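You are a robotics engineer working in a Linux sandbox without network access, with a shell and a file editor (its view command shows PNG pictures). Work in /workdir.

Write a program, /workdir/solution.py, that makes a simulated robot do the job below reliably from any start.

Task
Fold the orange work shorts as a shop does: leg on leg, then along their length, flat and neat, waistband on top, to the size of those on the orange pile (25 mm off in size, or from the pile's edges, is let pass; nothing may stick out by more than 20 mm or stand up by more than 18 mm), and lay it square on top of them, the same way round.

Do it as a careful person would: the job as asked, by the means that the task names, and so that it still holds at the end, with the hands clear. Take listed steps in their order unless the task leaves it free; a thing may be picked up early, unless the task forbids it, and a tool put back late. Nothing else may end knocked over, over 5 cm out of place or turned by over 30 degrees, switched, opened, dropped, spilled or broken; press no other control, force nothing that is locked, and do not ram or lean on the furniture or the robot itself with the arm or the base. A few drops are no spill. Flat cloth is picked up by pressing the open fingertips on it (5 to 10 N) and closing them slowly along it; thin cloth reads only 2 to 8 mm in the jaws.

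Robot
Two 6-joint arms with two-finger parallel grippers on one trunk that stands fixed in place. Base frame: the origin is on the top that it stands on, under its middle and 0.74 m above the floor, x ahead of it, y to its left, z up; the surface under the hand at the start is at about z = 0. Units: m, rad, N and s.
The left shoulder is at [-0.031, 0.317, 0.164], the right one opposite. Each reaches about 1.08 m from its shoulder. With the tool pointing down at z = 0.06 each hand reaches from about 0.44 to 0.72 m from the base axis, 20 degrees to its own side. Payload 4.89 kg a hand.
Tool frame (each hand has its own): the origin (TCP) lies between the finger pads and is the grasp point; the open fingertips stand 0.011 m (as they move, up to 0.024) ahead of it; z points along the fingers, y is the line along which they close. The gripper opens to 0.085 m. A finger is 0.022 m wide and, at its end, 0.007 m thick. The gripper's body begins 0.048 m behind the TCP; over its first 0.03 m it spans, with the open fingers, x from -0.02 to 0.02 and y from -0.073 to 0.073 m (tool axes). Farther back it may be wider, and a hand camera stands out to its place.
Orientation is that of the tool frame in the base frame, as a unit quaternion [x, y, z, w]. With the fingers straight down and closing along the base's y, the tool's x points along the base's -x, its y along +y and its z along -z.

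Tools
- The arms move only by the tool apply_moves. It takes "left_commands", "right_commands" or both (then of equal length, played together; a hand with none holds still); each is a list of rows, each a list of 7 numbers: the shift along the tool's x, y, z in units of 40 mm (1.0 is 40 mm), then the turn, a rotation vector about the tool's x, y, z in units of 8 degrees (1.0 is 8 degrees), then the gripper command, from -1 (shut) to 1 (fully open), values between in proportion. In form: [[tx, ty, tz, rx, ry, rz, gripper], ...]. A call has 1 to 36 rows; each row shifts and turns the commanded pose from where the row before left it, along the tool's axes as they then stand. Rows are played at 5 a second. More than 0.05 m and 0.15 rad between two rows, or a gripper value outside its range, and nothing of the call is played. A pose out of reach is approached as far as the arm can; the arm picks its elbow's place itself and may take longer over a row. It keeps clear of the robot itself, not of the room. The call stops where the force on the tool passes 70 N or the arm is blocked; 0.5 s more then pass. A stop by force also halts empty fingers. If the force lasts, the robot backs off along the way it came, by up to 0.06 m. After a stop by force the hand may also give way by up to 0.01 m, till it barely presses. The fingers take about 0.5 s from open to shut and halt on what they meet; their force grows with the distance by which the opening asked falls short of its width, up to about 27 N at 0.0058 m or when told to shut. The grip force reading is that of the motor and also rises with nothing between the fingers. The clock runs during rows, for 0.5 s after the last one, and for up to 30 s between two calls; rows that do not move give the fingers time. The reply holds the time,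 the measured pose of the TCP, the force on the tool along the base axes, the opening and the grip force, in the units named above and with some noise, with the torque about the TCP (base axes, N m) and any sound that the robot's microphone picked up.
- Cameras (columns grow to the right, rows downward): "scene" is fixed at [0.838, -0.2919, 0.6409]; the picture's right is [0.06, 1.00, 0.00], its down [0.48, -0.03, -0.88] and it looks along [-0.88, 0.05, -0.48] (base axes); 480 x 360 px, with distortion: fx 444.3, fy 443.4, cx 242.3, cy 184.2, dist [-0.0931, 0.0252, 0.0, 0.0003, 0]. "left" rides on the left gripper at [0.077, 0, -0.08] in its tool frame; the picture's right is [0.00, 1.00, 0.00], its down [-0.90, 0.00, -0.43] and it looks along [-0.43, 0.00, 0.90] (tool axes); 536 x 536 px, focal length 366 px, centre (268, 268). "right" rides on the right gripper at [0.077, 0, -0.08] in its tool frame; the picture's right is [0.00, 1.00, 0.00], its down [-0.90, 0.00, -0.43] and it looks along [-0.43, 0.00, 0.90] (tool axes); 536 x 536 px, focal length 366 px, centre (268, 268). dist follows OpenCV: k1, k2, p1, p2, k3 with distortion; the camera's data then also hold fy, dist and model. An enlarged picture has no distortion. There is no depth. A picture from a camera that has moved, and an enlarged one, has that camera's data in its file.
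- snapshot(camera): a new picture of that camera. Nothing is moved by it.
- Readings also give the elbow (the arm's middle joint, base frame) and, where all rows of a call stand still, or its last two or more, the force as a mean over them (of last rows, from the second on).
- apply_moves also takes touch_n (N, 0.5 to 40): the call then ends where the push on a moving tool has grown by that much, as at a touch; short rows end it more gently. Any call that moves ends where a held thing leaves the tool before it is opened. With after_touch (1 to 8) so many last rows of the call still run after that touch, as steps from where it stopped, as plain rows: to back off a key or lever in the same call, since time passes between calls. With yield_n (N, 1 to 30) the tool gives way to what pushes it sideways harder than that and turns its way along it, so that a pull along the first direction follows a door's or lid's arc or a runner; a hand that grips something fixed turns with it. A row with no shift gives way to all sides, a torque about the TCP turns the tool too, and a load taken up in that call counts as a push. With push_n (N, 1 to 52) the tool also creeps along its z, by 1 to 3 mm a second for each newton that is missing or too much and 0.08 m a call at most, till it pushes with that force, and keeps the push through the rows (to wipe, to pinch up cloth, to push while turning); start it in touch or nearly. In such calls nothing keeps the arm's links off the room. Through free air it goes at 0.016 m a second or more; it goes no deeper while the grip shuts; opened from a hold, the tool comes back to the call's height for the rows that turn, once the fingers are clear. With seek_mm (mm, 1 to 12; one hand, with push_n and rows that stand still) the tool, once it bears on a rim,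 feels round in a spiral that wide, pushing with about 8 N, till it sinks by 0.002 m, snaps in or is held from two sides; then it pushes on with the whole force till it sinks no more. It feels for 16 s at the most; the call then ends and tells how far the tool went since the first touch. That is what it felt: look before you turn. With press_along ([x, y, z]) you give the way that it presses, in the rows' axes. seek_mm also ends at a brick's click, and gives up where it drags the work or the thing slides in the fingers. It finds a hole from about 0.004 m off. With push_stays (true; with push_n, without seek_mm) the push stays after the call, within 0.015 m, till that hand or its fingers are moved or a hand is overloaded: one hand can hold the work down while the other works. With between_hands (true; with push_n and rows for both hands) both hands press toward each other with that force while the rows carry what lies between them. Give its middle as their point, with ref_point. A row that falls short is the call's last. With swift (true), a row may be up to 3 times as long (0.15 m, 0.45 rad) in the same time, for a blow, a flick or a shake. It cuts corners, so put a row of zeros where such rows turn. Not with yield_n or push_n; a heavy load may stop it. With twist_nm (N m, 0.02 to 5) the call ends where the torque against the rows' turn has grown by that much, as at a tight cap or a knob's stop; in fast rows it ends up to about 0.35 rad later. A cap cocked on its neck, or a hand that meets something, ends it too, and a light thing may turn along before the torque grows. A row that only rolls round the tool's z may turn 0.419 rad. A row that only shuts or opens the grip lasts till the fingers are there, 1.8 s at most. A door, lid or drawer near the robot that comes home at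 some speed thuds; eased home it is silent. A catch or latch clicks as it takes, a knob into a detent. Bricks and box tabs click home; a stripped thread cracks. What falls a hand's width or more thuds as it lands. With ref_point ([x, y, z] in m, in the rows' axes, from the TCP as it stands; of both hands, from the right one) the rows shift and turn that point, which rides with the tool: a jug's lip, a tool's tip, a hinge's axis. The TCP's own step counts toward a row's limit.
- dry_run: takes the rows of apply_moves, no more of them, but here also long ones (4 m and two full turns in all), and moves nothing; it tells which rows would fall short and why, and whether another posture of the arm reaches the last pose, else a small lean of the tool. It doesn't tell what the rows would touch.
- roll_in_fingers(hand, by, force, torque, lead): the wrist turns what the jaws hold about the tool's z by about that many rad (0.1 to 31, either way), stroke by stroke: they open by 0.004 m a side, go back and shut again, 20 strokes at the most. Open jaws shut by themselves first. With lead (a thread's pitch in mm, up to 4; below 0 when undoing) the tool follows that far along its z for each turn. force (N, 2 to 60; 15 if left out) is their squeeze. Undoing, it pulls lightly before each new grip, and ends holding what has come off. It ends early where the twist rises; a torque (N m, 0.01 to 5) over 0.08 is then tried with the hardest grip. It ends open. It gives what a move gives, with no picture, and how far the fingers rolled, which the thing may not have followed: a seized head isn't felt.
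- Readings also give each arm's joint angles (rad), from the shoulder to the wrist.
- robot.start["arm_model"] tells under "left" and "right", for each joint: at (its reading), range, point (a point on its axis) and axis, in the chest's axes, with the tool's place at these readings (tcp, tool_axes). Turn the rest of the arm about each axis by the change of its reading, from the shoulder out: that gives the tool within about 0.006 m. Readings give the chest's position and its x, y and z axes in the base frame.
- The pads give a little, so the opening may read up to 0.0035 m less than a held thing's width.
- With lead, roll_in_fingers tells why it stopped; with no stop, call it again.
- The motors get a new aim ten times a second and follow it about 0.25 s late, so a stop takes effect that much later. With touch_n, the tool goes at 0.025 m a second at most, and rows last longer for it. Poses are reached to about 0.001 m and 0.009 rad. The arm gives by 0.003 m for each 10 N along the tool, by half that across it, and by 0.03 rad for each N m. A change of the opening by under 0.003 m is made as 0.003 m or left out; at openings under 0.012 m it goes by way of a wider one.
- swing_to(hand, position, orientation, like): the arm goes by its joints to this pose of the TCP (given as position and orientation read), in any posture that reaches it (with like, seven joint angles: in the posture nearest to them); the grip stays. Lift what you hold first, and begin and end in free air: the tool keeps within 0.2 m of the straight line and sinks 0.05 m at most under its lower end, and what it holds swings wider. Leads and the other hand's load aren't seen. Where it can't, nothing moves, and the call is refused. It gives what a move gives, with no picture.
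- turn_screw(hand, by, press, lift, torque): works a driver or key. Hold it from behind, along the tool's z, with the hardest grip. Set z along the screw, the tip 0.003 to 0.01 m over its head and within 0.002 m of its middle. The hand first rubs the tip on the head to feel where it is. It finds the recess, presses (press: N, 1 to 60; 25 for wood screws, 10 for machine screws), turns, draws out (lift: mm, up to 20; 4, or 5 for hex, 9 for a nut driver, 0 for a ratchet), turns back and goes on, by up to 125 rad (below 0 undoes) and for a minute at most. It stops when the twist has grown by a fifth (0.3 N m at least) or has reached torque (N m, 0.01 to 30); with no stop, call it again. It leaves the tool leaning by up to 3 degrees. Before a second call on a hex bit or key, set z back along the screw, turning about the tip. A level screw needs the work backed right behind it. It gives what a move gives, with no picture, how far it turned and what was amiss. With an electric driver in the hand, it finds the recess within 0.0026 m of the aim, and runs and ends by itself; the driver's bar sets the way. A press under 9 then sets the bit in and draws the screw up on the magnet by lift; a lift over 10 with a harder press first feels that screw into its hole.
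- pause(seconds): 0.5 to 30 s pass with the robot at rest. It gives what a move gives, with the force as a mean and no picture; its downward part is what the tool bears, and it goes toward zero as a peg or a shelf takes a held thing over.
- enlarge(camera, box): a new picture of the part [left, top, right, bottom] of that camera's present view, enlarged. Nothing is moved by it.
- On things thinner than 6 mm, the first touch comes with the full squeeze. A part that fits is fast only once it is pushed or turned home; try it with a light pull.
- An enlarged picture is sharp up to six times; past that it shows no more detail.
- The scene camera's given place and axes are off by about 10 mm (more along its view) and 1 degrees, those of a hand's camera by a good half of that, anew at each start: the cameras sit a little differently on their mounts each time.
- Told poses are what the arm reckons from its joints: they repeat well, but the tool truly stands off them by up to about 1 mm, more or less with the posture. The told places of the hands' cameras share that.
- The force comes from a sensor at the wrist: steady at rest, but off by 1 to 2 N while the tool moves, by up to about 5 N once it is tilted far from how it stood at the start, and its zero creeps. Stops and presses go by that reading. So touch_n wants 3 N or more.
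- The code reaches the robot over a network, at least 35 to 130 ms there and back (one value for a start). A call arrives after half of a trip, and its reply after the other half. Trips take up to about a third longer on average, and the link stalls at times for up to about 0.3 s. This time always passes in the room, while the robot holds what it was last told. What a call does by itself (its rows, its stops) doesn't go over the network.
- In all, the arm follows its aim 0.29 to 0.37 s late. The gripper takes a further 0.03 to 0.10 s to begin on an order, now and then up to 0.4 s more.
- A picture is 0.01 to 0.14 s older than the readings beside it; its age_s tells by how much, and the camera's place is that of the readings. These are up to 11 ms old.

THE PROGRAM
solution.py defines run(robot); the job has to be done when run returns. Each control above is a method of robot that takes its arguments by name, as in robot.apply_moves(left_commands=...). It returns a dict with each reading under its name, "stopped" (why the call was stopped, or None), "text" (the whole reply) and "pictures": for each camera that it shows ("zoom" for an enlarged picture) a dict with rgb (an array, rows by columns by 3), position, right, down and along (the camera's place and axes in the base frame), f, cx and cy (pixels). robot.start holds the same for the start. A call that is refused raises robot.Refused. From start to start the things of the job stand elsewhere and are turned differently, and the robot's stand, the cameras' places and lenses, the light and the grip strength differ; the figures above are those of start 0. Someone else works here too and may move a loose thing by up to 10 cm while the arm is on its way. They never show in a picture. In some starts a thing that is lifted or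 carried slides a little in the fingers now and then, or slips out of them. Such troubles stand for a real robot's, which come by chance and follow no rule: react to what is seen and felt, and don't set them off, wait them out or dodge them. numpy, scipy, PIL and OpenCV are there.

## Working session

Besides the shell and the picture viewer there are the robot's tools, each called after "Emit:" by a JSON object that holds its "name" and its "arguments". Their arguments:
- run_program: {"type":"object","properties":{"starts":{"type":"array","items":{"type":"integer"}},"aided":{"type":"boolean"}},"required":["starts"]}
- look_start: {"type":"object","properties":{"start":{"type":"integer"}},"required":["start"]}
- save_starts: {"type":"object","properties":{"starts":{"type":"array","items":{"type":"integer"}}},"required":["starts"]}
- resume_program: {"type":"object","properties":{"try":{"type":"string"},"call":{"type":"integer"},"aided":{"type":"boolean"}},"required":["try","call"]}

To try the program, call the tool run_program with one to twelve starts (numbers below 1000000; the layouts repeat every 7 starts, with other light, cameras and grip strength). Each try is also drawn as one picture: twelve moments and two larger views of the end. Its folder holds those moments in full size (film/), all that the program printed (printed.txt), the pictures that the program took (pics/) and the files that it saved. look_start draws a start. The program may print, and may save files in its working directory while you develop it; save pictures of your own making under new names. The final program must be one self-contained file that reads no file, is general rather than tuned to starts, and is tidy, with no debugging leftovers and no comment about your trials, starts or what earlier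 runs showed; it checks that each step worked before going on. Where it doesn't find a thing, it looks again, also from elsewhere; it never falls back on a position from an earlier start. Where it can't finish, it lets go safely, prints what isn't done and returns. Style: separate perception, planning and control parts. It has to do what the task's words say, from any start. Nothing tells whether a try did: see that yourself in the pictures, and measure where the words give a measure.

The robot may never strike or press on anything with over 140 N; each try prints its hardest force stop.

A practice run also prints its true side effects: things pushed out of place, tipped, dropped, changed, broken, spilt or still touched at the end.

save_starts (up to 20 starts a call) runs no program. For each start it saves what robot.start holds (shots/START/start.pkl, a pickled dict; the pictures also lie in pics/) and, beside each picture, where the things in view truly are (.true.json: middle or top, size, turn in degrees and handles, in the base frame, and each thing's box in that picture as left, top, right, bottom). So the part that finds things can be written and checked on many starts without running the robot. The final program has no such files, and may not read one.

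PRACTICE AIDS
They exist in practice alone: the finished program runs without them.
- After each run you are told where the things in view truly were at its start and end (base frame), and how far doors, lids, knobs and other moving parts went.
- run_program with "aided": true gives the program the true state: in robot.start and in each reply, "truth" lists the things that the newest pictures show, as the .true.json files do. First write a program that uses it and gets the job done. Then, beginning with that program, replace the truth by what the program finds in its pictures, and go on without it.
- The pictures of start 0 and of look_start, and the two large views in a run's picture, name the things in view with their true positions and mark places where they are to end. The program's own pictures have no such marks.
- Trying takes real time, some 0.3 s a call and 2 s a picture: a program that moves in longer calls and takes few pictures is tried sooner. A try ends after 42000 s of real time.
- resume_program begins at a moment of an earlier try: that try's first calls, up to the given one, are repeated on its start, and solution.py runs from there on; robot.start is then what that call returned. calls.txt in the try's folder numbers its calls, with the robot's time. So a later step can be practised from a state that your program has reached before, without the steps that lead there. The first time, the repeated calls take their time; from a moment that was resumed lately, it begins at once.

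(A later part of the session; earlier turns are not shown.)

Emit:
{"name": "run_program", "arguments": {"starts": [132,133,134,135,136,137,138,139,140,141,142,143], "aided": true}}

```text
start 132: the program ran to its end; ended at 253 s after 116 calls; force stops 0; side effects: none; picture: runs/021_start132/film.png
truly, at the start (base frame, m): orange work shorts middle [0.077, -0.173, 0.03], its own corners (two of the hem, then the upper outer ends) [[0.02, -0.175, 0.001], [0.109, -0.068, 0.002], [0.053, -0.143, 0.029], [0.187, -0.122, 0.002]], the middle of its top edge [0.156, -0.108, 0.002], 22% lying open
truly, at the end (base frame, m): orange work shorts middle [0.061, -0.678, 0.041], its own corners (two of the hem, then the upper outer ends) [[0.114, -0.828, 0.034], [0.182, -0.839, 0.02], [0.219, -0.696, 0.04], [0.209, -0.703, 0.056]], the middle of its top edge [0.193, -0.522, 0.039], 34% lying open
The shorts lie folded on the pile.

start 133: the program ran to its end; ended at 503 s after 229 calls; force stops 0; side effects: none; picture: runs/021_start133/film.png
truly, at the start (base frame, m): orange work shorts middle [0.077, -0.173, 0.03], its own corners (two of the hem, then the upper outer ends) [[0.02, -0.175, 0.001], [0.109, -0.068, 0.002], [0.053, -0.143, 0.029], [0.187, -0.122, 0.002]], the middle of its top edge [0.156, -0.108, 0.002], 22% lying open; folded orange shorts middle [0.207, -0.688, 0.024], turned -84.0 degrees; folded orange shorts middle [0.19, -0.699, 0.008], turned -86.0 degrees
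truly, at the end (base frame, m): orange work shorts middle [0.378, 0.288, 0.036], its own corners (two of the hem, then the upper outer ends) [[0.33, 0.351, 0.001], [0.348, 0.381, 0.002], [0.343, 0.144, 0.001], [0.324, 0.163, 0.003]], the middle of its top edge [0.367, 0.214, 0.02], 17% lying open
Taking the job up again: the shorts do not lie flat on the pile
Not done: the shorts are not folded on the pile, because the shorts could not be laid flat in time.

start 134: the program ran to its end; ended at 304 s after 135 calls; force stops 0; side effects: none; picture: runs/021_start134/film.png
truly, at the start (base frame, m): orange work shorts middle [0.077, -0.173, 0.03], its own corners (two of the hem, then the upper outer ends) [[0.02, -0.175, 0.001], [0.109, -0.068, 0.002], [0.053, -0.143, 0.029], [0.187, -0.122, 0.002]], the middle of its top edge [0.156, -0.108, 0.002], 22% lying open
truly, at the end (base frame, m): orange work shorts middle [0.065, -0.658, 0.042], its own corners (two of the hem, then the upper outer ends) [[0.156, -0.812, 0.044], [0.117, -0.808, 0.034], [0.21, -0.701, 0.044], [0.219, -0.677, 0.037]], the middle of its top edge [0.197, -0.519, 0.048], 30% lying open
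The shorts lie folded on the pile.

start 135: the program ran to its end; ended at 336 s after 289 calls; force stops 0; side effects: none; picture: runs/021_start135/film.png
truly, at the start (base frame, m): orange work shorts middle [0.077, -0.173, 0.03], its own corners (two of the hem, then the upper outer ends) [[0.02, -0.175, 0.001], [0.109, -0.068, 0.002], [0.053, -0.143, 0.029], [0.187, -0.122, 0.002]], the middle of its top edge [0.156, -0.108, 0.002], 22% lying open; folded orange shorts middle [0.135, -0.678, 0.024], turned -81.0 degrees; folded orange shorts middle [0.12, -0.688, 0.008], turned -84.0 degrees
truly, at the end (base frame, m): orange work shorts middle [0.282, 0.0, 0.009], its own corners (two of the hem, then the upper outer ends) [[0.117, -0.283, 0.011], [0.076, 0.214, 0.01], [0.499, 0.168, 0.011], [0.491, -0.171, 0.022]], the middle of its top edge [0.508, -0.005, 0.008], 73% lying open
Taking the job up again: the right hand fell short
Taking the job up again: the right hand fell short
Taking the job up again: the right hand fell short
Taking the job up again: the right hand fell short
Taking the job up again: the right hand fell short
Taking the job up again: the right hand fell short
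Taking the job up again: the right hand fell short
Taking the job up again: the right hand fell short
Taking the job up again: the right hand fell short
Taking the job up again: the right hand fell short
Taking the job up again: the right hand fell short
Taking the job up again: the right hand fell short
Taking the job up again: the right hand fell short
Taking the job up again: the right hand fell short
Taking the job up again: the right hand fell short
Taking the job up again: the right hand fell short
Taking the job up again: the right hand fell short
Taking the job up again: the right hand fell short
Taking the job up again: the right hand fell short
Taking the job up again: the right hand fell short
Taking the job up again: the right hand fell short
Taking the job up again: the right hand fell short
Taking the job up again: the right hand fell short
Taking the job up again: the right hand fell short
Taking the job up again: the right hand fell short
Taking the job up again: the right hand fell short
Taking the job up again: the right hand fell short
Taking the job up again: the right hand fell short
Taking the job up again: the right hand fell short
Taking the job up again: the right hand fell short
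Taking the job up again: the right hand fell short
Taking the job up again: the right hand fell short
Taking the job up again: the right hand fell short
Taking the job up again: the right hand fell short
Taking the job up again: the right hand fell short
Not done: the shorts are not folded on the pile, because the shorts could not be laid flat in time.

start 136: the program ran to its end; ended at 277 s after 123 calls; force stops 0; side effects: none; picture: runs/021_start136/film.png
truly, at the start (base frame, m): orange work shorts middle [0.077, -0.173, 0.03], its own corners (two of the hem, then the upper outer ends) [[0.02, -0.175, 0.001], [0.109, -0.068, 0.002], [0.053, -0.143, 0.029], [0.187, -0.122, 0.002]], the middle of its top edge [0.156, -0.108, 0.002], 22% lying open
truly, at the end (base frame, m): orange work shorts middle [0.105, -0.686, 0.042], its own corners (two of the hem, then the upper outer ends) [[0.218, -0.847, 0.037], [0.153, -0.828, 0.034], [0.242, -0.731, 0.054], [0.254, -0.712, 0.04]], the middle of its top edge [0.232, -0.549, 0.039], 31% lying open
The shorts lie folded on the pile.

start 137: the program ran to its end; ended at 287 s after 128 calls; force stops 0; side effects: none; picture: runs/021_start137/film.png
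truly, at the start (base frame, m): orange work shorts middle [0.077, -0.173, 0.03], its own corners (two of the hem, then the upper outer ends) [[0.02, -0.175, 0.001], [0.109, -0.068, 0.002], [0.053, -0.143, 0.029], [0.187, -0.122, 0.002]], the middle of its top edge [0.156, -0.108, 0.002], 22% lying open; folded orange shorts middle [0.206, -0.673, 0.024], turned -77.0 degrees; folded orange shorts middle [0.192, -0.682, 0.008], turned -79.0 degrees
truly, at the end (base frame, m): orange work shorts middle [0.273, -0.001, 0.008], its own corners (two of the hem, then the upper outer ends) [[0.086, -0.309, 0.001], [0.2, 0.334, 0.005], [0.483, 0.184, 0.017], [0.47, -0.178, 0.035]], the middle of its top edge [0.485, 0.0, 0.012], 73% lying open
Not done: the shorts are not folded on the pile, because the shorts could not be laid flat in time.

start 138: the program ran to its end; ended at 302 s after 245 calls; force stops 0; side effects: none; picture: runs/021_start138/film.png
truly, at the start (base frame, m): orange work shorts middle [0.077, -0.173, 0.03], its own corners (two of the hem, then the upper outer ends) [[0.02, -0.175, 0.001], [0.109, -0.068, 0.002], [0.053, -0.143, 0.029], [0.187, -0.122, 0.002]], the middle of its top edge [0.156, -0.108, 0.002], 22% lying open
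truly, at the end (base frame, m): orange work shorts middle [0.413, 0.34, 0.03], its own corners (two of the hem, then the upper outer ends) [[0.429, 0.293, 0.004], [0.441, 0.343, 0.001], [0.416, 0.374, 0.004], [0.349, 0.383, 0.001]], the middle of its top edge [0.38, 0.222, 0.004], 15% lying open
Taking the job up again: the right hand fell short
Taking the job up again: the right hand fell short
Taking the job up again: the right hand fell short
Taking the job up again: the right hand fell short
Taking the job up again: the right hand fell short
Taking the job up again: the right hand fell short
Taking the job up again: the right hand fell short
Taking the job up again: the right hand fell short
Taking the job up again: the right hand fell short
Taking the job up again: the right hand fell short
Taking the job up again: the right hand fell short
Taking the job up again: the right hand fell short
Taking the job up again: the right hand fell short
Taking the job up again: the right hand fell short
Taking the job up again: the right hand fell short
Taking the job up again: the right hand fell short
Taking the job up again: the right hand fell short
Taking the job up again: the right hand fell short
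Taking the job up again: the right hand fell short
Taking the job up again: the right hand fell short
Taking the job up again: the right hand fell short
Taking the job up again: stopped in row 1 (left hand): the arm was blocked (forearm on the other arm); the commanded pose is now the measured one
Taking the job up again: stopped in row 1 (left hand): the arm was blocked (forearm on the other arm); the commanded pose is now the measured one
Taking the job up again: stopped in row 2 (right hand): the arm was blocked; the commanded pose is now the measured one
Taking the job up again: the end of the trailed shorts is out of reach
Taking the job up again: the end of the trailed shorts is out of reach
Taking the job up again: the end of the trailed shorts is out of reach
Not done: the shorts are not folded on the pile, because the shorts could not be laid flat in time.

start 139: the program ran to its end; ended at 235 s after 114 calls; force stops 1, the hardest at 84 N; side effects: none; picture: runs/021_start139/film.png
truly, at the start (base frame, m): orange work shorts middle [0.077, -0.173, 0.03], its own corners (two of the hem, then the upper outer ends) [[0.02, -0.175, 0.001], [0.109, -0.068, 0.002], [0.053, -0.143, 0.029], [0.187, -0.122, 0.001]], the middle of its top edge [0.156, -0.108, 0.002], 22% lying open
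truly, at the end (base frame, m): orange work shorts middle [0.064, -0.672, 0.041], its own corners (two of the hem, then the upper outer ends) [[0.115, -0.804, 0.033], [0.163, -0.836, 0.038], [0.216, -0.694, 0.04], [0.206, -0.713, 0.053]], the middle of its top edge [0.199, -0.527, 0.052], 31% lying open
The shorts lie folded on the pile.

start 140: the program ran to its end; ended at 303 s after 250 calls; force stops 0; side effects: none; picture: runs/021_start140/film.png
truly, at the start (base frame, m): orange work shorts middle [0.077, -0.173, 0.03], its own corners (two of the hem, then the upper outer ends) [[0.02, -0.175, 0.001], [0.109, -0.068, 0.002], [0.053, -0.143, 0.029], [0.187, -0.122, 0.002]], the middle of its top edge [0.156, -0.108, 0.002], 22% lying open; folded orange shorts middle [0.207, -0.687, 0.024], turned -84.0 degrees; folded orange shorts middle [0.19, -0.699, 0.008], turned -86.0 degrees
truly, at the end (base frame, m): orange work shorts middle [0.399, 0.348, 0.026], its own corners (two of the hem, then the upper outer ends) [[0.541, 0.336, 0.007], [0.48, 0.318, 0.001], [0.402, 0.323, 0.001], [0.378, 0.343, 0.001]], the middle of its top edge [0.409, 0.303, 0.001], 20% lying open
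again: the right hand fell short
Taking the job up again: the right hand fell short
Taking the job up again: the right hand fell short
Taking the job up again: the right hand fell short
Taking the job up again: the right hand fell short
Taking the job up again: the right hand fell short
Taking the job up again: the right hand fell short
Taking the job up again: the right hand fell short
Taking the job up again: the right hand fell short
Taking the job up again: the right hand fell short
Taking the job up again: the right hand fell short
Taking the job up again: the right hand fell short
Taking the job up again: the right hand fell short
Taking the job up again: the right hand fell short
Taking the job up again: the right hand fell short
Taking the job up again: stopped in row 1 (left hand): the arm was blocked (arm near the other arm); the commanded pose is now the measured one
Taking the job up again: stopped in row 1 (left hand): the arm was blocked (arm near the other arm); the commanded pose is now the measured one
Taking the job up again: stopped in row 1 (left hand): the arm was blocked (arm near the other arm); the commanded pose is now the measured one
Taking the job up again: stopped in row 1 (left hand): the arm was blocked (arm near the other arm); the commanded pose is now the measured one
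Taking the job up again: stopped in row 1 (left hand): the arm was blocked (arm near the other arm); the commanded pose is now the measured one
Taking the job up again: stopped in row 1 (left hand): the arm was blocked (arm near the other arm); the commanded pose is now the measured one
Taking the job up again: stopped in row 1 (left hand): the arm was blocked (arm near the other arm); the commanded pose is now the measured one
Taking the job up again: stopped in row 1 (left hand): the arm was blocked (arm near the other arm); the commanded pose is now the measured one
Taking the job up again: stopped in row 1 (left hand): the arm was blocked (arm near the other arm); the commanded pose is now the measured one
Taking the job up again: stopped in row 1 (left hand): the arm was blocked (arm near the other arm); the commanded pose is now the measured one
Taking the job up again: the end of the trailed shorts is out of reach
Taking the job up again: the end of the trailed shorts is out of reach
Taking the job up again: the end of the trailed shorts is out of reach
Not done: the shorts are not folded on the pile, because the shorts could not be laid flat in time.

start 141: the program ran to its end; ended at 248 s after 125 calls; force stops 1, the hardest at 95 N; side effects: none; picture: runs/021_start141/film.png
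truly, at the start (base frame, m): orange work shorts middle [0.077, -0.173, 0.03], its own corners (two of the hem, then the upper outer ends) [[0.02, -0.175, 0.001], [0.109, -0.068, 0.002], [0.053, -0.143, 0.029], [0.187, -0.122, 0.002]], the middle of its top edge [0.156, -0.108, 0.002], 22% lying open
truly, at the end (base frame, m): orange work shorts middle [0.069, -0.657, 0.042], its own corners (two of the hem, then the upper outer ends) [[0.147, -0.811, 0.033], [0.189, -0.792, 0.039], [0.216, -0.674, 0.041], [0.207, -0.672, 0.053]], the middle of its top edge [0.194, -0.504, 0.048], 31% lying open
The shorts lie folded on the pile.

start 142: the program ran to its end; ended at 322 s after 150 calls; force stops 0; side effects: none; picture: runs/021_start142/film.png
truly, at the start (base frame, m): orange work shorts middle [0.077, -0.173, 0.03], its own corners (two of the hem, then the upper outer ends) [[0.02, -0.175, 0.001], [0.109, -0.068, 0.002], [0.053, -0.143, 0.029], [0.187, -0.122, 0.002]], the middle of its top edge [0.156, -0.108, 0.002], 22% lying open
truly, at the end (base frame, m): orange work shorts middle [0.188, 0.038, 0.016], its own corners (two of the hem, then the upper outer ends) [[0.189, -0.301, 0.001], [0.096, 0.286, 0.026], [0.194, 0.272, 0.006], [0.372, -0.037, 0.015]], the middle of its top edge [0.297, 0.125, 0.008], 42% lying open
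Taking the job up again: stopped in row 8 (right hand): the held thing left the tool; the commanded pose is now the measured one
Taking the job up again: the left hand fell short
Not done: the shorts are not folded on the pile, because the shorts could not be laid flat in time.

start 143: the program ran to its end; ended at 306 s after 136 calls; force stops 1, the hardest at 108 N; side effects: none; picture: runs/021_start143/film.png
truly, at the start (base frame, m): orange work shorts middle [0.077, -0.173, 0.03], its own corners (two of the hem, then the upper outer ends) [[0.02, -0.175, 0.001], [0.109, -0.068, 0.002], [0.053, -0.143, 0.029], [0.187, -0.122, 0.002]], the middle of its top edge [0.156, -0.108, 0.002], 22% lying open
truly, at the end (base frame, m): orange work shorts middle [0.157, 0.068, 0.013], its own corners (two of the hem, then the upper outer ends) [[0.127, 0.301, 0.008], [0.196, -0.292, 0.005], [0.306, 0.054, 0.012], [0.073, 0.323, 0.027]], the middle of its top edge [0.198, 0.188, 0.011], 39% lying open
Taking the job up again: stopped in row 5 (right hand): the held thing left the tool; the commanded pose is now the measured one
Not done: the shorts are not folded on the pile, because the shorts could not be laid flat in time.
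```

```bash
cd /workdir && for s in 135 138 140; do echo == $s; grep -n -m1 -B22 -A14 'fell short' runs/021_start$s/log.txt | cut -c1-250; done
```

```text
== 135
45-FLAT [0.09  0.006] -2.3 0.018 lack [0.002 0.005 0.002 0.001 0.006 0.002 0.01  0.003 0.018 0.006 0.013 0.   ] crotch 0.276 top 0.033 Wz [0.007 0.014]
46-[36] t=72.2 (12 rows 3.7s, real 42) | l [0.115 0.17  0.169] F[-0.6, 0.8, -0.2] g20.5 | r [ 0.101 -0.165  0.169] F[0.5, -0.2, 0.1] g20.5  
47-[37] t=76.6 (18 rows 4.4s, real 67) | l [ 0.455 -0.273  0.027] F[-1.3, 0.7, 11.7] g2.7 | r [ 0.185 -0.213  0.028] F[-2.4, 0.7, 17.6] g3.5  
48-[38] t=80.6 (16 rows 4.0s, real 140) | l [0.478 0.265 0.03 ] F[-2.1, 0.8, 1.3] g2.7 | r [0.2   0.189 0.034] F[2.2, -0.9, 4.0] g1.9  
49-[39] t=82.9 (8 rows 2.3s, real 87) | l [0.475 0.328 0.098] F[-1.0, 0.6, 0.1] g40.0 | r [0.204 0.175 0.096] F[-0.3, 0.4, 0.9] g40.5  
50-[40] t=85.5 (9 rows 2.6s, real 11) | l [0.35  0.28  0.461] F[-1.2, 0.6, -0.1] g85.3 | r [ 0.35  -0.018  0.461] F[0.1, -0.3, 0.4] g85.3  
51-OVER half
52-[41] snap left H [[0.543, 0.272, 0.005], [0.571, 0.265, 0.001]] W [[0.099, 0.173, 0.006], [0.116, 0.17, 0.026]] C [0.083, 0.009, 0.01] top 0.035
53-[42] snap right H [[0.543, 0.272, 0.005], [0.571, 0.265, 0.001]] W [[0.099, 0.173, 0.006], [0.116, 0.17, 0.026]] C [0.083, 0.009, 0.01] top 0.035
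54-STRIP True [0.088 0.009] -3.3 excess [-0.008 -0.004 -0.001 -0.002 -0.002  0.01 ] [-0.001 -0.011] [0.3   0.469] H,W,C [ 0.288  0.439  0.283  0.468  0.164  0.002  0.162  0.019 -0.001 -0.005] z [0.005 0.001 0.006 0.026 0.01 ] top 0.035 open 0.47 box 
55-[43] t=87.0 (2 rows 1.5s, real 4) | l [0.36  0.35  0.421] F[-0.7, 0.8, -0.1] g85.3 | r [ 0.35  -0.018  0.461] F[-0.1, -0.2, 0.2] g85.3  
56-[44] t=95.0 (36 rows 8.0s, real 144) | l [0.36  0.349 0.421] F[-0.2, 1.2, 0.0] g85.3 | r [0.28  0.007 0.168] F[0.0, -0.2, 0.3] g20.0  
57-[45] t=96.7 (5 rows 1.7s, real 5) | l [0.36  0.35  0.421] F[0.0, 0.5, 0.0] g85.3 | r [ 0.359 -0.35   0.422] F[0.1, -0.4, 0.4] g85.3  
58-[46] t=102.9 (27 rows 6.2s, real 92) | l [0.227 0.215 0.17 ] F[-0.5, 0.4, 0.2] g20.0 | r [ 0.359 -0.35   0.422] F[-0.3, -0.2, 0.5] g85.3  
59-[47] t=105.2 (7 rows 2.3s, real 6) | l [0.351 0.279 0.461] F[-0.3, 0.5, 0.0] g85.3 | r [ 0.351 -0.02   0.462] F[-0.1, -0.5, 0.0] g85.3  
60-OVER half
61-[48] snap left H [[0.543, 0.272, 0.005], [0.571, 0.265, 0.001]] W [[0.099, 0.171, 0.007], [0.116, 0.168, 0.018]] C [0.087, 0.001, 0.007] top 0.033
62-[49] snap right H [[0.543, 0.272, 0.005], [0.571, 0.265, 0.001]] W [[0.099, 0.171, 0.007], [0.116, 0.168, 0.018]] C [0.087, 0.001, 0.007] top 0.033
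63-STRIP True [0.093 0.001] -1.3 excess [-0.003 -0.002 -0.001 -0.006 -0.006  0.002] [-0.001 -0.008] [0.291 0.471] H,W,C [ 0.281  0.443  0.275  0.471  0.17   0.002  0.167  0.019 -0.    -0.006] z [0.005 0.001 0.007 0.018 0.007] top 0.033 open 0.47 box 
64-[50] t=111.0 (22 rows 5.8s, real 93) | l [0.353 0.237 0.029] F[-0.8, 1.0, 11.8] g8.9 | r [0.341 0.023 0.029] F[0.1, -1.4, 11.5] g6.7  
65-[51] t=114.8 (15 rows 3.8s, real 151) | l [0.473 0.332 0.325] F[-3.1, 0.4, -1.4] g6.5 | r [0.254 0.342 0.325] F[2.6, -0.8, -0.7] g6.5  
66-[52] t=115.9 (11 rows 1.1s, real 42) | l [0.471 0.352 0.276] F[-2.2, 0.1, -0.6] g6.5 | r [0.253 0.357 0.292] F[2.8, -0.6, -1.6] g6.5  right hand out of reach, approached as far as the arm can: row 2 (row 2: the arm would meet the other arm; short 
67:SAY Taking the job up again: the right hand fell short
68-[53] t=117.5 (4 rows 1.6s, real 58) | l [0.452 0.303 0.161] F[-0.4, 1.0, 0.0] g6.5 | r [0.254 0.3   0.154] F[-0.4, -0.2, -0.2] g6.5  left hand out of reach, approached as far as the arm can: row 4 (row 4: the arm would meet the other arm; short by
69-[54] t=118.6 (2 rows 1.1s, real 39) | l [0.45  0.301 0.152] F[-0.3, 0.4, -0.1] g50.0 | r [0.254 0.3   0.151] F[0.0, -0.5, 0.1] g50.0  
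70-[55] t=120.4 (5 rows 1.8s, real 19) | l [0.451 0.301 0.401] F[-0.6, 0.5, 0.1] g50.0 | r [0.254 0.299 0.401] F[-0.1, 0.1, 0.0] g50.0  
71-[56] t=121.2 (7 rows 0.8s, real 2) | l [0.451 0.301 0.401] F[-0.6, 0.5, 0.4] g54.0 | r [0.254 0.299 0.401] F[-0.5, -0.4, 0.2] g54.0 stopped in row 1 (left hand): the arm was blocked (arm near the other  left hand out of reach, approached as far as
72-OVER after
73-[57] snap left H [[0.488, 0.293, 0.001], [0.517, 0.327, 0.007]] W [[0.392, 0.38, 0.006], [0.38, 0.393, 0.019]] C [0.219, 0.387, 0.003] top 0.052
74-[58] snap right H [[0.488, 0.293, 0.001], [0.517, 0.327, 0.007]] W [[0.392, 0.38, 0.006], [0.38, 0.393, 0.019]] C [0.219, 0.387, 0.003] top 0.052
75-WAIST None None None
76-GRASP left [0.388 0.25 ] 0.047
77-[59] t=123.3 (7 rows 2.1s, real 5) | l [0.451 0.301 0.401] F[-0.9, 0.3, 0.4] g54.0 | r [0.254 0.298 0.401] F[-0.6, -0.2, 0.4] g84.8  right hand out of reach, approached as far as the arm can: row 1 (row 1: the arm would meet the other arm; short b
78-SAY Taking the job up again: the right hand fell short
79-[60] t=124.7 (2 rows 1.4s, real 4) | l [0.451 0.301 0.401] F[-0.9, 0.7, 0.2] g85.3 | r [0.254 0.298 0.401] F[-0.4, -0.3, 0.1] g84.8  
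80-[61] t=125.8 (2 rows 1.1s, real 4) | l [0.451 0.301 0.401] F[-0.6, 0.4, 0.4] g85.3 | r [0.254 0.298 0.401] F[-0.4, -0.2, 0.5] g84.8  
81-[62] t=126.6 (7 rows 0.8s, real 2) | l [0.451 0.301 0.401] F[-0.2, 0.1, 0.2] g85.3 | r [0.254 0.298 0.4  ] F[0.2, -0.2, 0.6] g84.8 stopped in row 1 (left hand): the arm was blocked (arm near the other  left hand out of reach, approached as far as 
== 138
46-[36] t=73.2 (12 rows 4.5s, real 43) | l [0.122 0.163 0.17 ] F[0.0, 0.2, -0.6] g20.1 | r [ 0.115 -0.175  0.171] F[0.0, -0.1, -0.7] g20.1  
47-[37] t=77.7 (19 rows 4.5s, real 70) | l [ 0.475 -0.291  0.028] F[0.5, -0.2, 7.2] g4.6 | r [ 0.201 -0.222  0.028] F[0.2, 2.5, 10.4] g4.2  
48-[38] t=81.8 (17 rows 4.1s, real 174) | l [0.485 0.248 0.032] F[0.8, -1.3, 3.5] g2.3 | r [0.206 0.176 0.031] F[-0.1, 0.8, 2.6] g3.4  
49-[39] t=84.2 (8 rows 2.4s, real 83) | l [0.479 0.311 0.097] F[0.8, -1.0, 0.0] g40.3 | r [0.211 0.162 0.097] F[0.3, 1.3, -0.6] g40.3  
50-[40] t=86.7 (9 rows 2.5s, real 7) | l [0.35  0.28  0.461] F[0.3, -0.3, -0.8] g85.1 | r [ 0.35  -0.018  0.462] F[-0.3, 0.1, -0.2] g85.1  
51-OVER half
52-[41] snap left H [[0.553, 0.249, 0.035], [0.573, 0.257, 0.007]] W [[0.109, 0.154, 0.006], [0.119, 0.169, 0.028]] C [0.094, -0.003, 0.018] top 0.041
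53-[42] snap right H [[0.553, 0.249, 0.035], [0.573, 0.257, 0.007]] W [[0.109, 0.154, 0.006], [0.119, 0.169, 0.028]] C [0.094, -0.003, 0.018] top 0.041
54-STRIP True [ 0.098 -0.01 ] -0.2 excess [-0.008 -0.003 -0.006 -0.006 -0.007 -0.008] [-0.002 -0.012] [0.288 0.477] H,W,C [ 0.261  0.454  0.269  0.474  0.164  0.01   0.179  0.02   0.007 -0.004] z [0.035 0.007 0.006 0.028 0.018] top 0.041 open 0.46 bo
55-[43] t=88.1 (2 rows 1.4s, real 3) | l [0.36  0.35  0.421] F[0.0, -0.6, 0.0] g85.1 | r [ 0.35  -0.018  0.462] F[-0.2, -0.1, 0.0] g85.1  
56-[44] t=96.0 (36 rows 7.9s, real 122) | l [0.36  0.35  0.421] F[0.0, -0.6, -0.4] g85.1 | r [ 0.289 -0.004  0.069] F[0.2, -0.1, -0.2] g20.1  
57-[45] t=97.0 (1 rows 1.0s, real 4) | l [0.36  0.35  0.421] F[0.1, -0.5, -0.3] g85.1 | r [ 0.288 -0.001  0.169] F[0.0, 0.3, -0.4] g20.1  
58-[46] t=98.7 (5 rows 1.7s, real 4) | l [0.361 0.349 0.421] F[0.5, -0.3, 0.0] g85.1 | r [ 0.362 -0.348  0.423] F[0.2, 0.6, -0.5] g85.1  
59-[47] t=104.8 (27 rows 6.1s, real 112) | l [0.224 0.201 0.17 ] F[0.2, -0.2, -0.3] g20.1 | r [ 0.362 -0.348  0.423] F[-0.1, 0.0, 0.2] g85.1  
60-[48] t=107.1 (7 rows 2.3s, real 7) | l [0.351 0.279 0.461] F[0.0, -0.3, -0.3] g85.1 | r [ 0.349 -0.02   0.46 ] F[0.1, 0.0, -0.3] g85.1  
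61-OVER half
62-[49] snap left H [[0.553, 0.248, 0.035], [0.573, 0.256, 0.007]] W [[0.108, 0.153, 0.006], [0.113, 0.162, 0.017]] C [0.094, -0.007, 0.014] top 0.036
63-[50] snap right H [[0.553, 0.248, 0.035], [0.573, 0.256, 0.007]] W [[0.108, 0.153, 0.006], [0.113, 0.162, 0.017]] C [0.094, -0.007, 0.014] top 0.036
64-STRIP True [ 0.098 -0.013] -0.7 excess [ 0.001  0.005  0.001  0.002 -0.001 -0.   ] [-0.002 -0.009] [0.293 0.474] H,W,C [ 0.267  0.451  0.275  0.471  0.166  0.008  0.175  0.012  0.006 -0.004] z [0.035 0.007 0.006 0.017 0.014] top 0.036 open 0.47 bo
65-[51] t=113.4 (22 rows 6.3s, real 146) | l [0.358 0.227 0.029] F[-0.6, -0.8, 14.9] g9.5 | r [0.348 0.013 0.03 ] F[-0.8, 1.1, 12.1] g7.6  
66-[52] t=117.1 (15 rows 3.7s, real 157) | l [0.472 0.334 0.324] F[-3.1, -0.2, -0.9] g6.5 | r [0.254 0.342 0.324] F[2.8, 0.2, -1.5] g6.5  
67-[53] t=118.2 (11 rows 1.1s, real 37) | l [0.472 0.353 0.275] F[-3.8, -0.2, -1.3] g6.5 | r [0.253 0.36  0.281] F[3.8, 0.0, -1.8] g6.5  right hand out of reach, approached as far as the arm can: row 2 (row 2: the arm would meet the other arm; short 
68:SAY Taking the job up again: the right hand fell short
69-[54] t=119.9 (4 rows 1.7s, real 52) | l [0.453 0.303 0.163] F[0.1, -0.3, -0.7] g6.5 | r [0.254 0.299 0.154] F[-0.2, -0.2, -0.3] g6.5  left hand out of reach, approached as far as the arm can: row 4 (row 4: the arm would meet the other arm; short b
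70-[55] t=121.5 (2 rows 1.6s, real 39) | l [0.453 0.303 0.162] F[0.1, -0.1, 0.0] g50.2 | r [0.254 0.299 0.154] F[-0.5, -0.1, 0.1] g49.8  left hand out of reach, approached as far as the arm can: row 1 (row 1: the arm would meet the other arm; short b
71-[56] t=122.4 (5 rows 0.9s, real 6) | l [0.453 0.303 0.164] F[0.1, -0.2, -0.6] g50.2 | r [0.254 0.299 0.162] F[-0.1, -0.3, -0.2] g49.8  left hand out of reach, approached as far as the arm can: row 1 (row 1: the arm would meet the other arm; short 
72-[57] t=123.2 (7 rows 0.8s, real 2) | l [0.453 0.303 0.164] F[0.2, 0.0, -0.2] g54.0 | r [0.254 0.299 0.162] F[-0.3, 0.0, -0.4] g53.6 stopped in row 1 (left hand): the arm was blocked (arm near the other  left hand out of reach, approached as far as
73-OVER after
74-[58] snap left H [[0.506, 0.281, 0.001], [0.505, 0.342, 0.011]] W [[0.373, 0.348, 0.002], [0.369, 0.426, 0.006]] C [0.213, 0.409, 0.007] top 0.06
75-[59] snap right H [[0.506, 0.281, 0.001], [0.505, 0.342, 0.011]] W [[0.373, 0.348, 0.002], [0.369, 0.426, 0.006]] C [0.213, 0.409, 0.007] top 0.06
76-WAIST None None None
77-GRASP left [0.398 0.248] 0.051
78-[60] t=125.2 (7 rows 2.0s, real 4) | l [0.453 0.303 0.164] F[0.2, 0.0, -0.1] g54.0 | r [0.254 0.296 0.163] F[-0.5, 0.4, -0.4] g85.1  right hand out of reach, approached as far as the arm can: row 1 (row 1: the arm would meet the other arm; short b
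79-SAY Taking the job up again: the right hand fell short
80-[61] t=126.5 (2 rows 1.3s, real 3) | l [0.453 0.303 0.164] F[0.2, -0.1, 0.2] g85.1 | r [0.255 0.296 0.163] F[-0.4, 0.6, -0.4] g85.1  
81-[62] t=128.4 (4 rows 1.9s, real 5) | l [0.452 0.302 0.172] F[0.0, -0.1, -0.8] g85.1 | r [0.254 0.296 0.199] F[-0.1, 0.1, -0.1] g85.1  left hand out of reach, approached as far as the arm can: row 1 (row 1: the arm would meet the other arm; short b
82-[63] t=129.2 (7 rows 0.8s, real 2) | l [0.452 0.302 0.172] F[0.4, -0.1, -0.2] g85.1 | r [0.254 0.296 0.199] F[0.0, 0.1, 0.1] g85.1 stopped in row 2 (left hand): the arm was blocked (arm near the other  left hand out of reach, approached as far as 
== 140
45-FLAT [ 0.099 -0.011] -2.1 0.009 lack [ 0.004  0.     0.002  0.003 -0.     0.006  0.     0.009  0.006  0.009  0.011  0.005] crotch 0.282 top 0.026 Wz [0.009 0.009]
46-[36] t=70.6 (12 rows 3.4s, real 38) | l [0.123 0.16  0.17 ] F[0.1, -0.6, -0.5] g20.0 | r [ 0.11  -0.178  0.171] F[-0.1, -0.4, 0.5] g20.3  
47-[37] t=75.8 (19 rows 5.2s, real 95) | l [ 0.466 -0.304  0.026] F[0.8, -1.1, 7.2] g5.6 | r [ 0.196 -0.225  0.028] F[0.0, -0.3, 5.5] g3.6  
48-[38] t=79.9 (17 rows 4.1s, real 135) | l [0.483 0.246 0.032] F[-1.4, 0.0, 1.3] g2.0 | r [0.206 0.173 0.034] F[0.1, -0.4, 1.4] g3.2  
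49-[39] t=82.3 (8 rows 2.4s, real 68) | l [0.483 0.309 0.098] F[-1.6, -0.4, 0.7] g40.3 | r [0.212 0.159 0.097] F[-0.3, 0.0, -0.5] g40.3  
50-[40] t=84.8 (9 rows 2.5s, real 9) | l [0.351 0.281 0.462] F[-0.2, 0.1, -0.3] g85.1 | r [ 0.353 -0.019  0.461] F[-0.3, -0.1, 0.1] g85.1  
51-OVER half
52-[41] snap left H [[0.574, 0.229, 0.026], [0.585, 0.253, 0.0]] W [[0.102, 0.163, 0.008], [0.118, 0.16, 0.032]] C [0.094, -0.009, 0.011] top 0.041
53-[42] snap right H [[0.574, 0.229, 0.026], [0.585, 0.253, 0.0]] W [[0.102, 0.163, 0.008], [0.118, 0.16, 0.032]] C [0.094, -0.009, 0.011] top 0.041
54-STRIP True [ 0.095 -0.009] -2.5 excess [-0.001 -0.008 -0.005 -0.005 -0.004 -0.004] [-0.002 -0.008] [0.287 0.475] H,W,C [ 0.259  0.468  0.284  0.477  0.173 -0.001  0.17   0.015  0.    -0.001] z [0.026 0.    0.008 0.032 0.011] top 0.041 open 0.46 bo
55-[43] t=86.2 (2 rows 1.4s, real 4) | l [0.36  0.35  0.421] F[-0.3, 0.2, -0.7] g85.1 | r [ 0.353 -0.019  0.46 ] F[-0.2, 0.1, 0.1] g85.1  
56-[44] t=94.1 (36 rows 7.9s, real 145) | l [0.36 0.35 0.42] F[0.1, -0.2, -0.5] g85.1 | r [ 0.285 -0.008  0.169] F[0.1, -0.2, -0.4] g20.0  
57-[45] t=95.8 (5 rows 1.7s, real 5) | l [0.36  0.35  0.421] F[0.1, -0.4, -0.2] g85.1 | r [ 0.36  -0.349  0.422] F[0.0, -0.2, 0.1] g85.1  
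58-[46] t=102.1 (28 rows 6.3s, real 101) | l [0.229 0.196 0.17 ] F[0.1, 0.5, -0.2] g20.3 | r [ 0.361 -0.35   0.422] F[0.2, -0.1, 0.4] g85.1  
59-[47] t=104.3 (7 rows 2.2s, real 8) | l [0.353 0.279 0.461] F[-0.6, -0.2, -0.1] g85.1 | r [ 0.348 -0.02   0.46 ] F[0.3, -0.4, 0.0] g85.1  
60-OVER half
61-[48] snap left H [[0.574, 0.229, 0.026], [0.585, 0.253, 0.0]] W [[0.104, 0.164, 0.008], [0.116, 0.168, 0.022]] C [0.092, -0.012, 0.006] top 0.037
62-[49] snap right H [[0.574, 0.229, 0.026], [0.585, 0.253, 0.0]] W [[0.104, 0.164, 0.008], [0.116, 0.168, 0.022]] C [0.092, -0.012, 0.006] top 0.037
63-STRIP True [ 0.095 -0.017] -2.2 excess [ 0.006  0.007  0.001  0.002  0.    -0.   ] [-0.002 -0.007] [0.292 0.479] H,W,C [ 0.265  0.47   0.289  0.48   0.182  0.002  0.186  0.014  0.005 -0.003] z [0.026 0.    0.008 0.022 0.006] top 0.037 open 0.47 bo
64-[50] t=110.3 (22 rows 6.0s, real 106) | l [0.359 0.217 0.03 ] F[-0.7, -2.7, 14.8] g9.2 | r [0.344 0.003 0.028] F[1.0, 1.3, 7.7] g4.9  
65-[51] t=114.1 (11 rows 3.8s, real 172) | l [0.359 0.217 0.03 ] F[-0.7, -2.4, 15.0] g9.2 | r [0.343 0.002 0.029] F[-0.2, -0.2, 24.7] g12.1  
66-[52] t=117.8 (15 rows 3.7s, real 168) | l [0.474 0.333 0.324] F[-4.2, -0.2, -0.9] g6.8 | r [0.254 0.342 0.318] F[4.1, -0.7, -1.9] g7.6  
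67:SAY Taking the job up again: the right hand fell short
68-[53] t=119.5 (5 rows 1.7s, real 60) | l [0.452 0.3   0.156] F[-0.3, -0.2, -0.9] g6.8 | r [0.255 0.301 0.156] F[-0.4, -0.3, 0.0] g7.6  
69-[54] t=121.3 (2 rows 1.8s, real 46) | l [0.449 0.299 0.151] F[-0.2, -0.3, 0.0] g49.7 | r [0.254 0.3   0.15 ] F[0.1, -0.2, 0.2] g50.4  
70-[55] t=122.2 (5 rows 0.9s, real 5) | l [0.45  0.299 0.155] F[-0.1, -0.2, -0.4] g49.7 | r [0.255 0.3   0.161] F[-0.2, -0.2, -0.1] g50.8  left hand out of reach, approached as far as the arm can: row 1 (row 1: the arm would meet the other arm; short
71-[56] t=122.9 (7 rows 0.7s, real 2) | l [0.45  0.299 0.155] F[0.1, -0.4, -0.5] g53.6 | r [0.255 0.3   0.161] F[-0.2, -0.3, 0.2] g53.6 stopped in row 1 (left hand): the arm was blocked (arm near the other  left hand out of reach, approached as far a
72-OVER after
73-[57] snap left H [[0.472, 0.252, 0.001], [0.522, 0.296, 0.007]] W [[0.381, 0.333, 0.004], [0.394, 0.342, 0.005]] C [0.209, 0.35, 0.001] top 0.044
74-[58] snap right H [[0.472, 0.252, 0.001], [0.522, 0.296, 0.007]] W [[0.381, 0.333, 0.004], [0.394, 0.342, 0.005]] C [0.209, 0.35, 0.001] top 0.044
75-WAIST None None None
76-GRASP left [0.412 0.264] 0.053
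77-[59] t=124.8 (7 rows 1.9s, real 4) | l [0.45  0.299 0.155] F[-0.1, 0.0, -0.4] g53.6 | r [0.255 0.296 0.162] F[-0.2, 0.0, 0.2] g85.1  right hand out of reach, approached as far as the arm can: row 1 (row 1: the arm would meet the other arm; short b
78-SAY Taking the job up again: the right hand fell short
79-[60] t=126.1 (2 rows 1.3s, real 4) | l [0.45  0.299 0.155] F[-0.4, -0.2, -0.3] g85.1 | r [0.255 0.296 0.162] F[-0.3, -0.1, 0.1] g85.1  
80-[61] t=127.0 (4 rows 0.9s, real 3) | l [0.45  0.299 0.164] F[-0.1, -0.4, -0.4] g85.1 | r [0.255 0.295 0.19 ] F[-0.2, -0.4, 0.0] g85.1  left hand out of reach, approached as far as the arm can: row 1 (row 1: the arm would meet the other arm; short 
81-[62] t=127.7 (7 rows 0.7s, real 2) | l [0.45  0.299 0.164] F[0.2, -0.4, -0.7] g85.1 | r [0.255 0.295 0.19 ] F[-0.1, -0.5, 0.2] g85.1 stopped in row 1 (left hand): the arm was blocked (arm near the other  left hand out of reach, approached as far a
```

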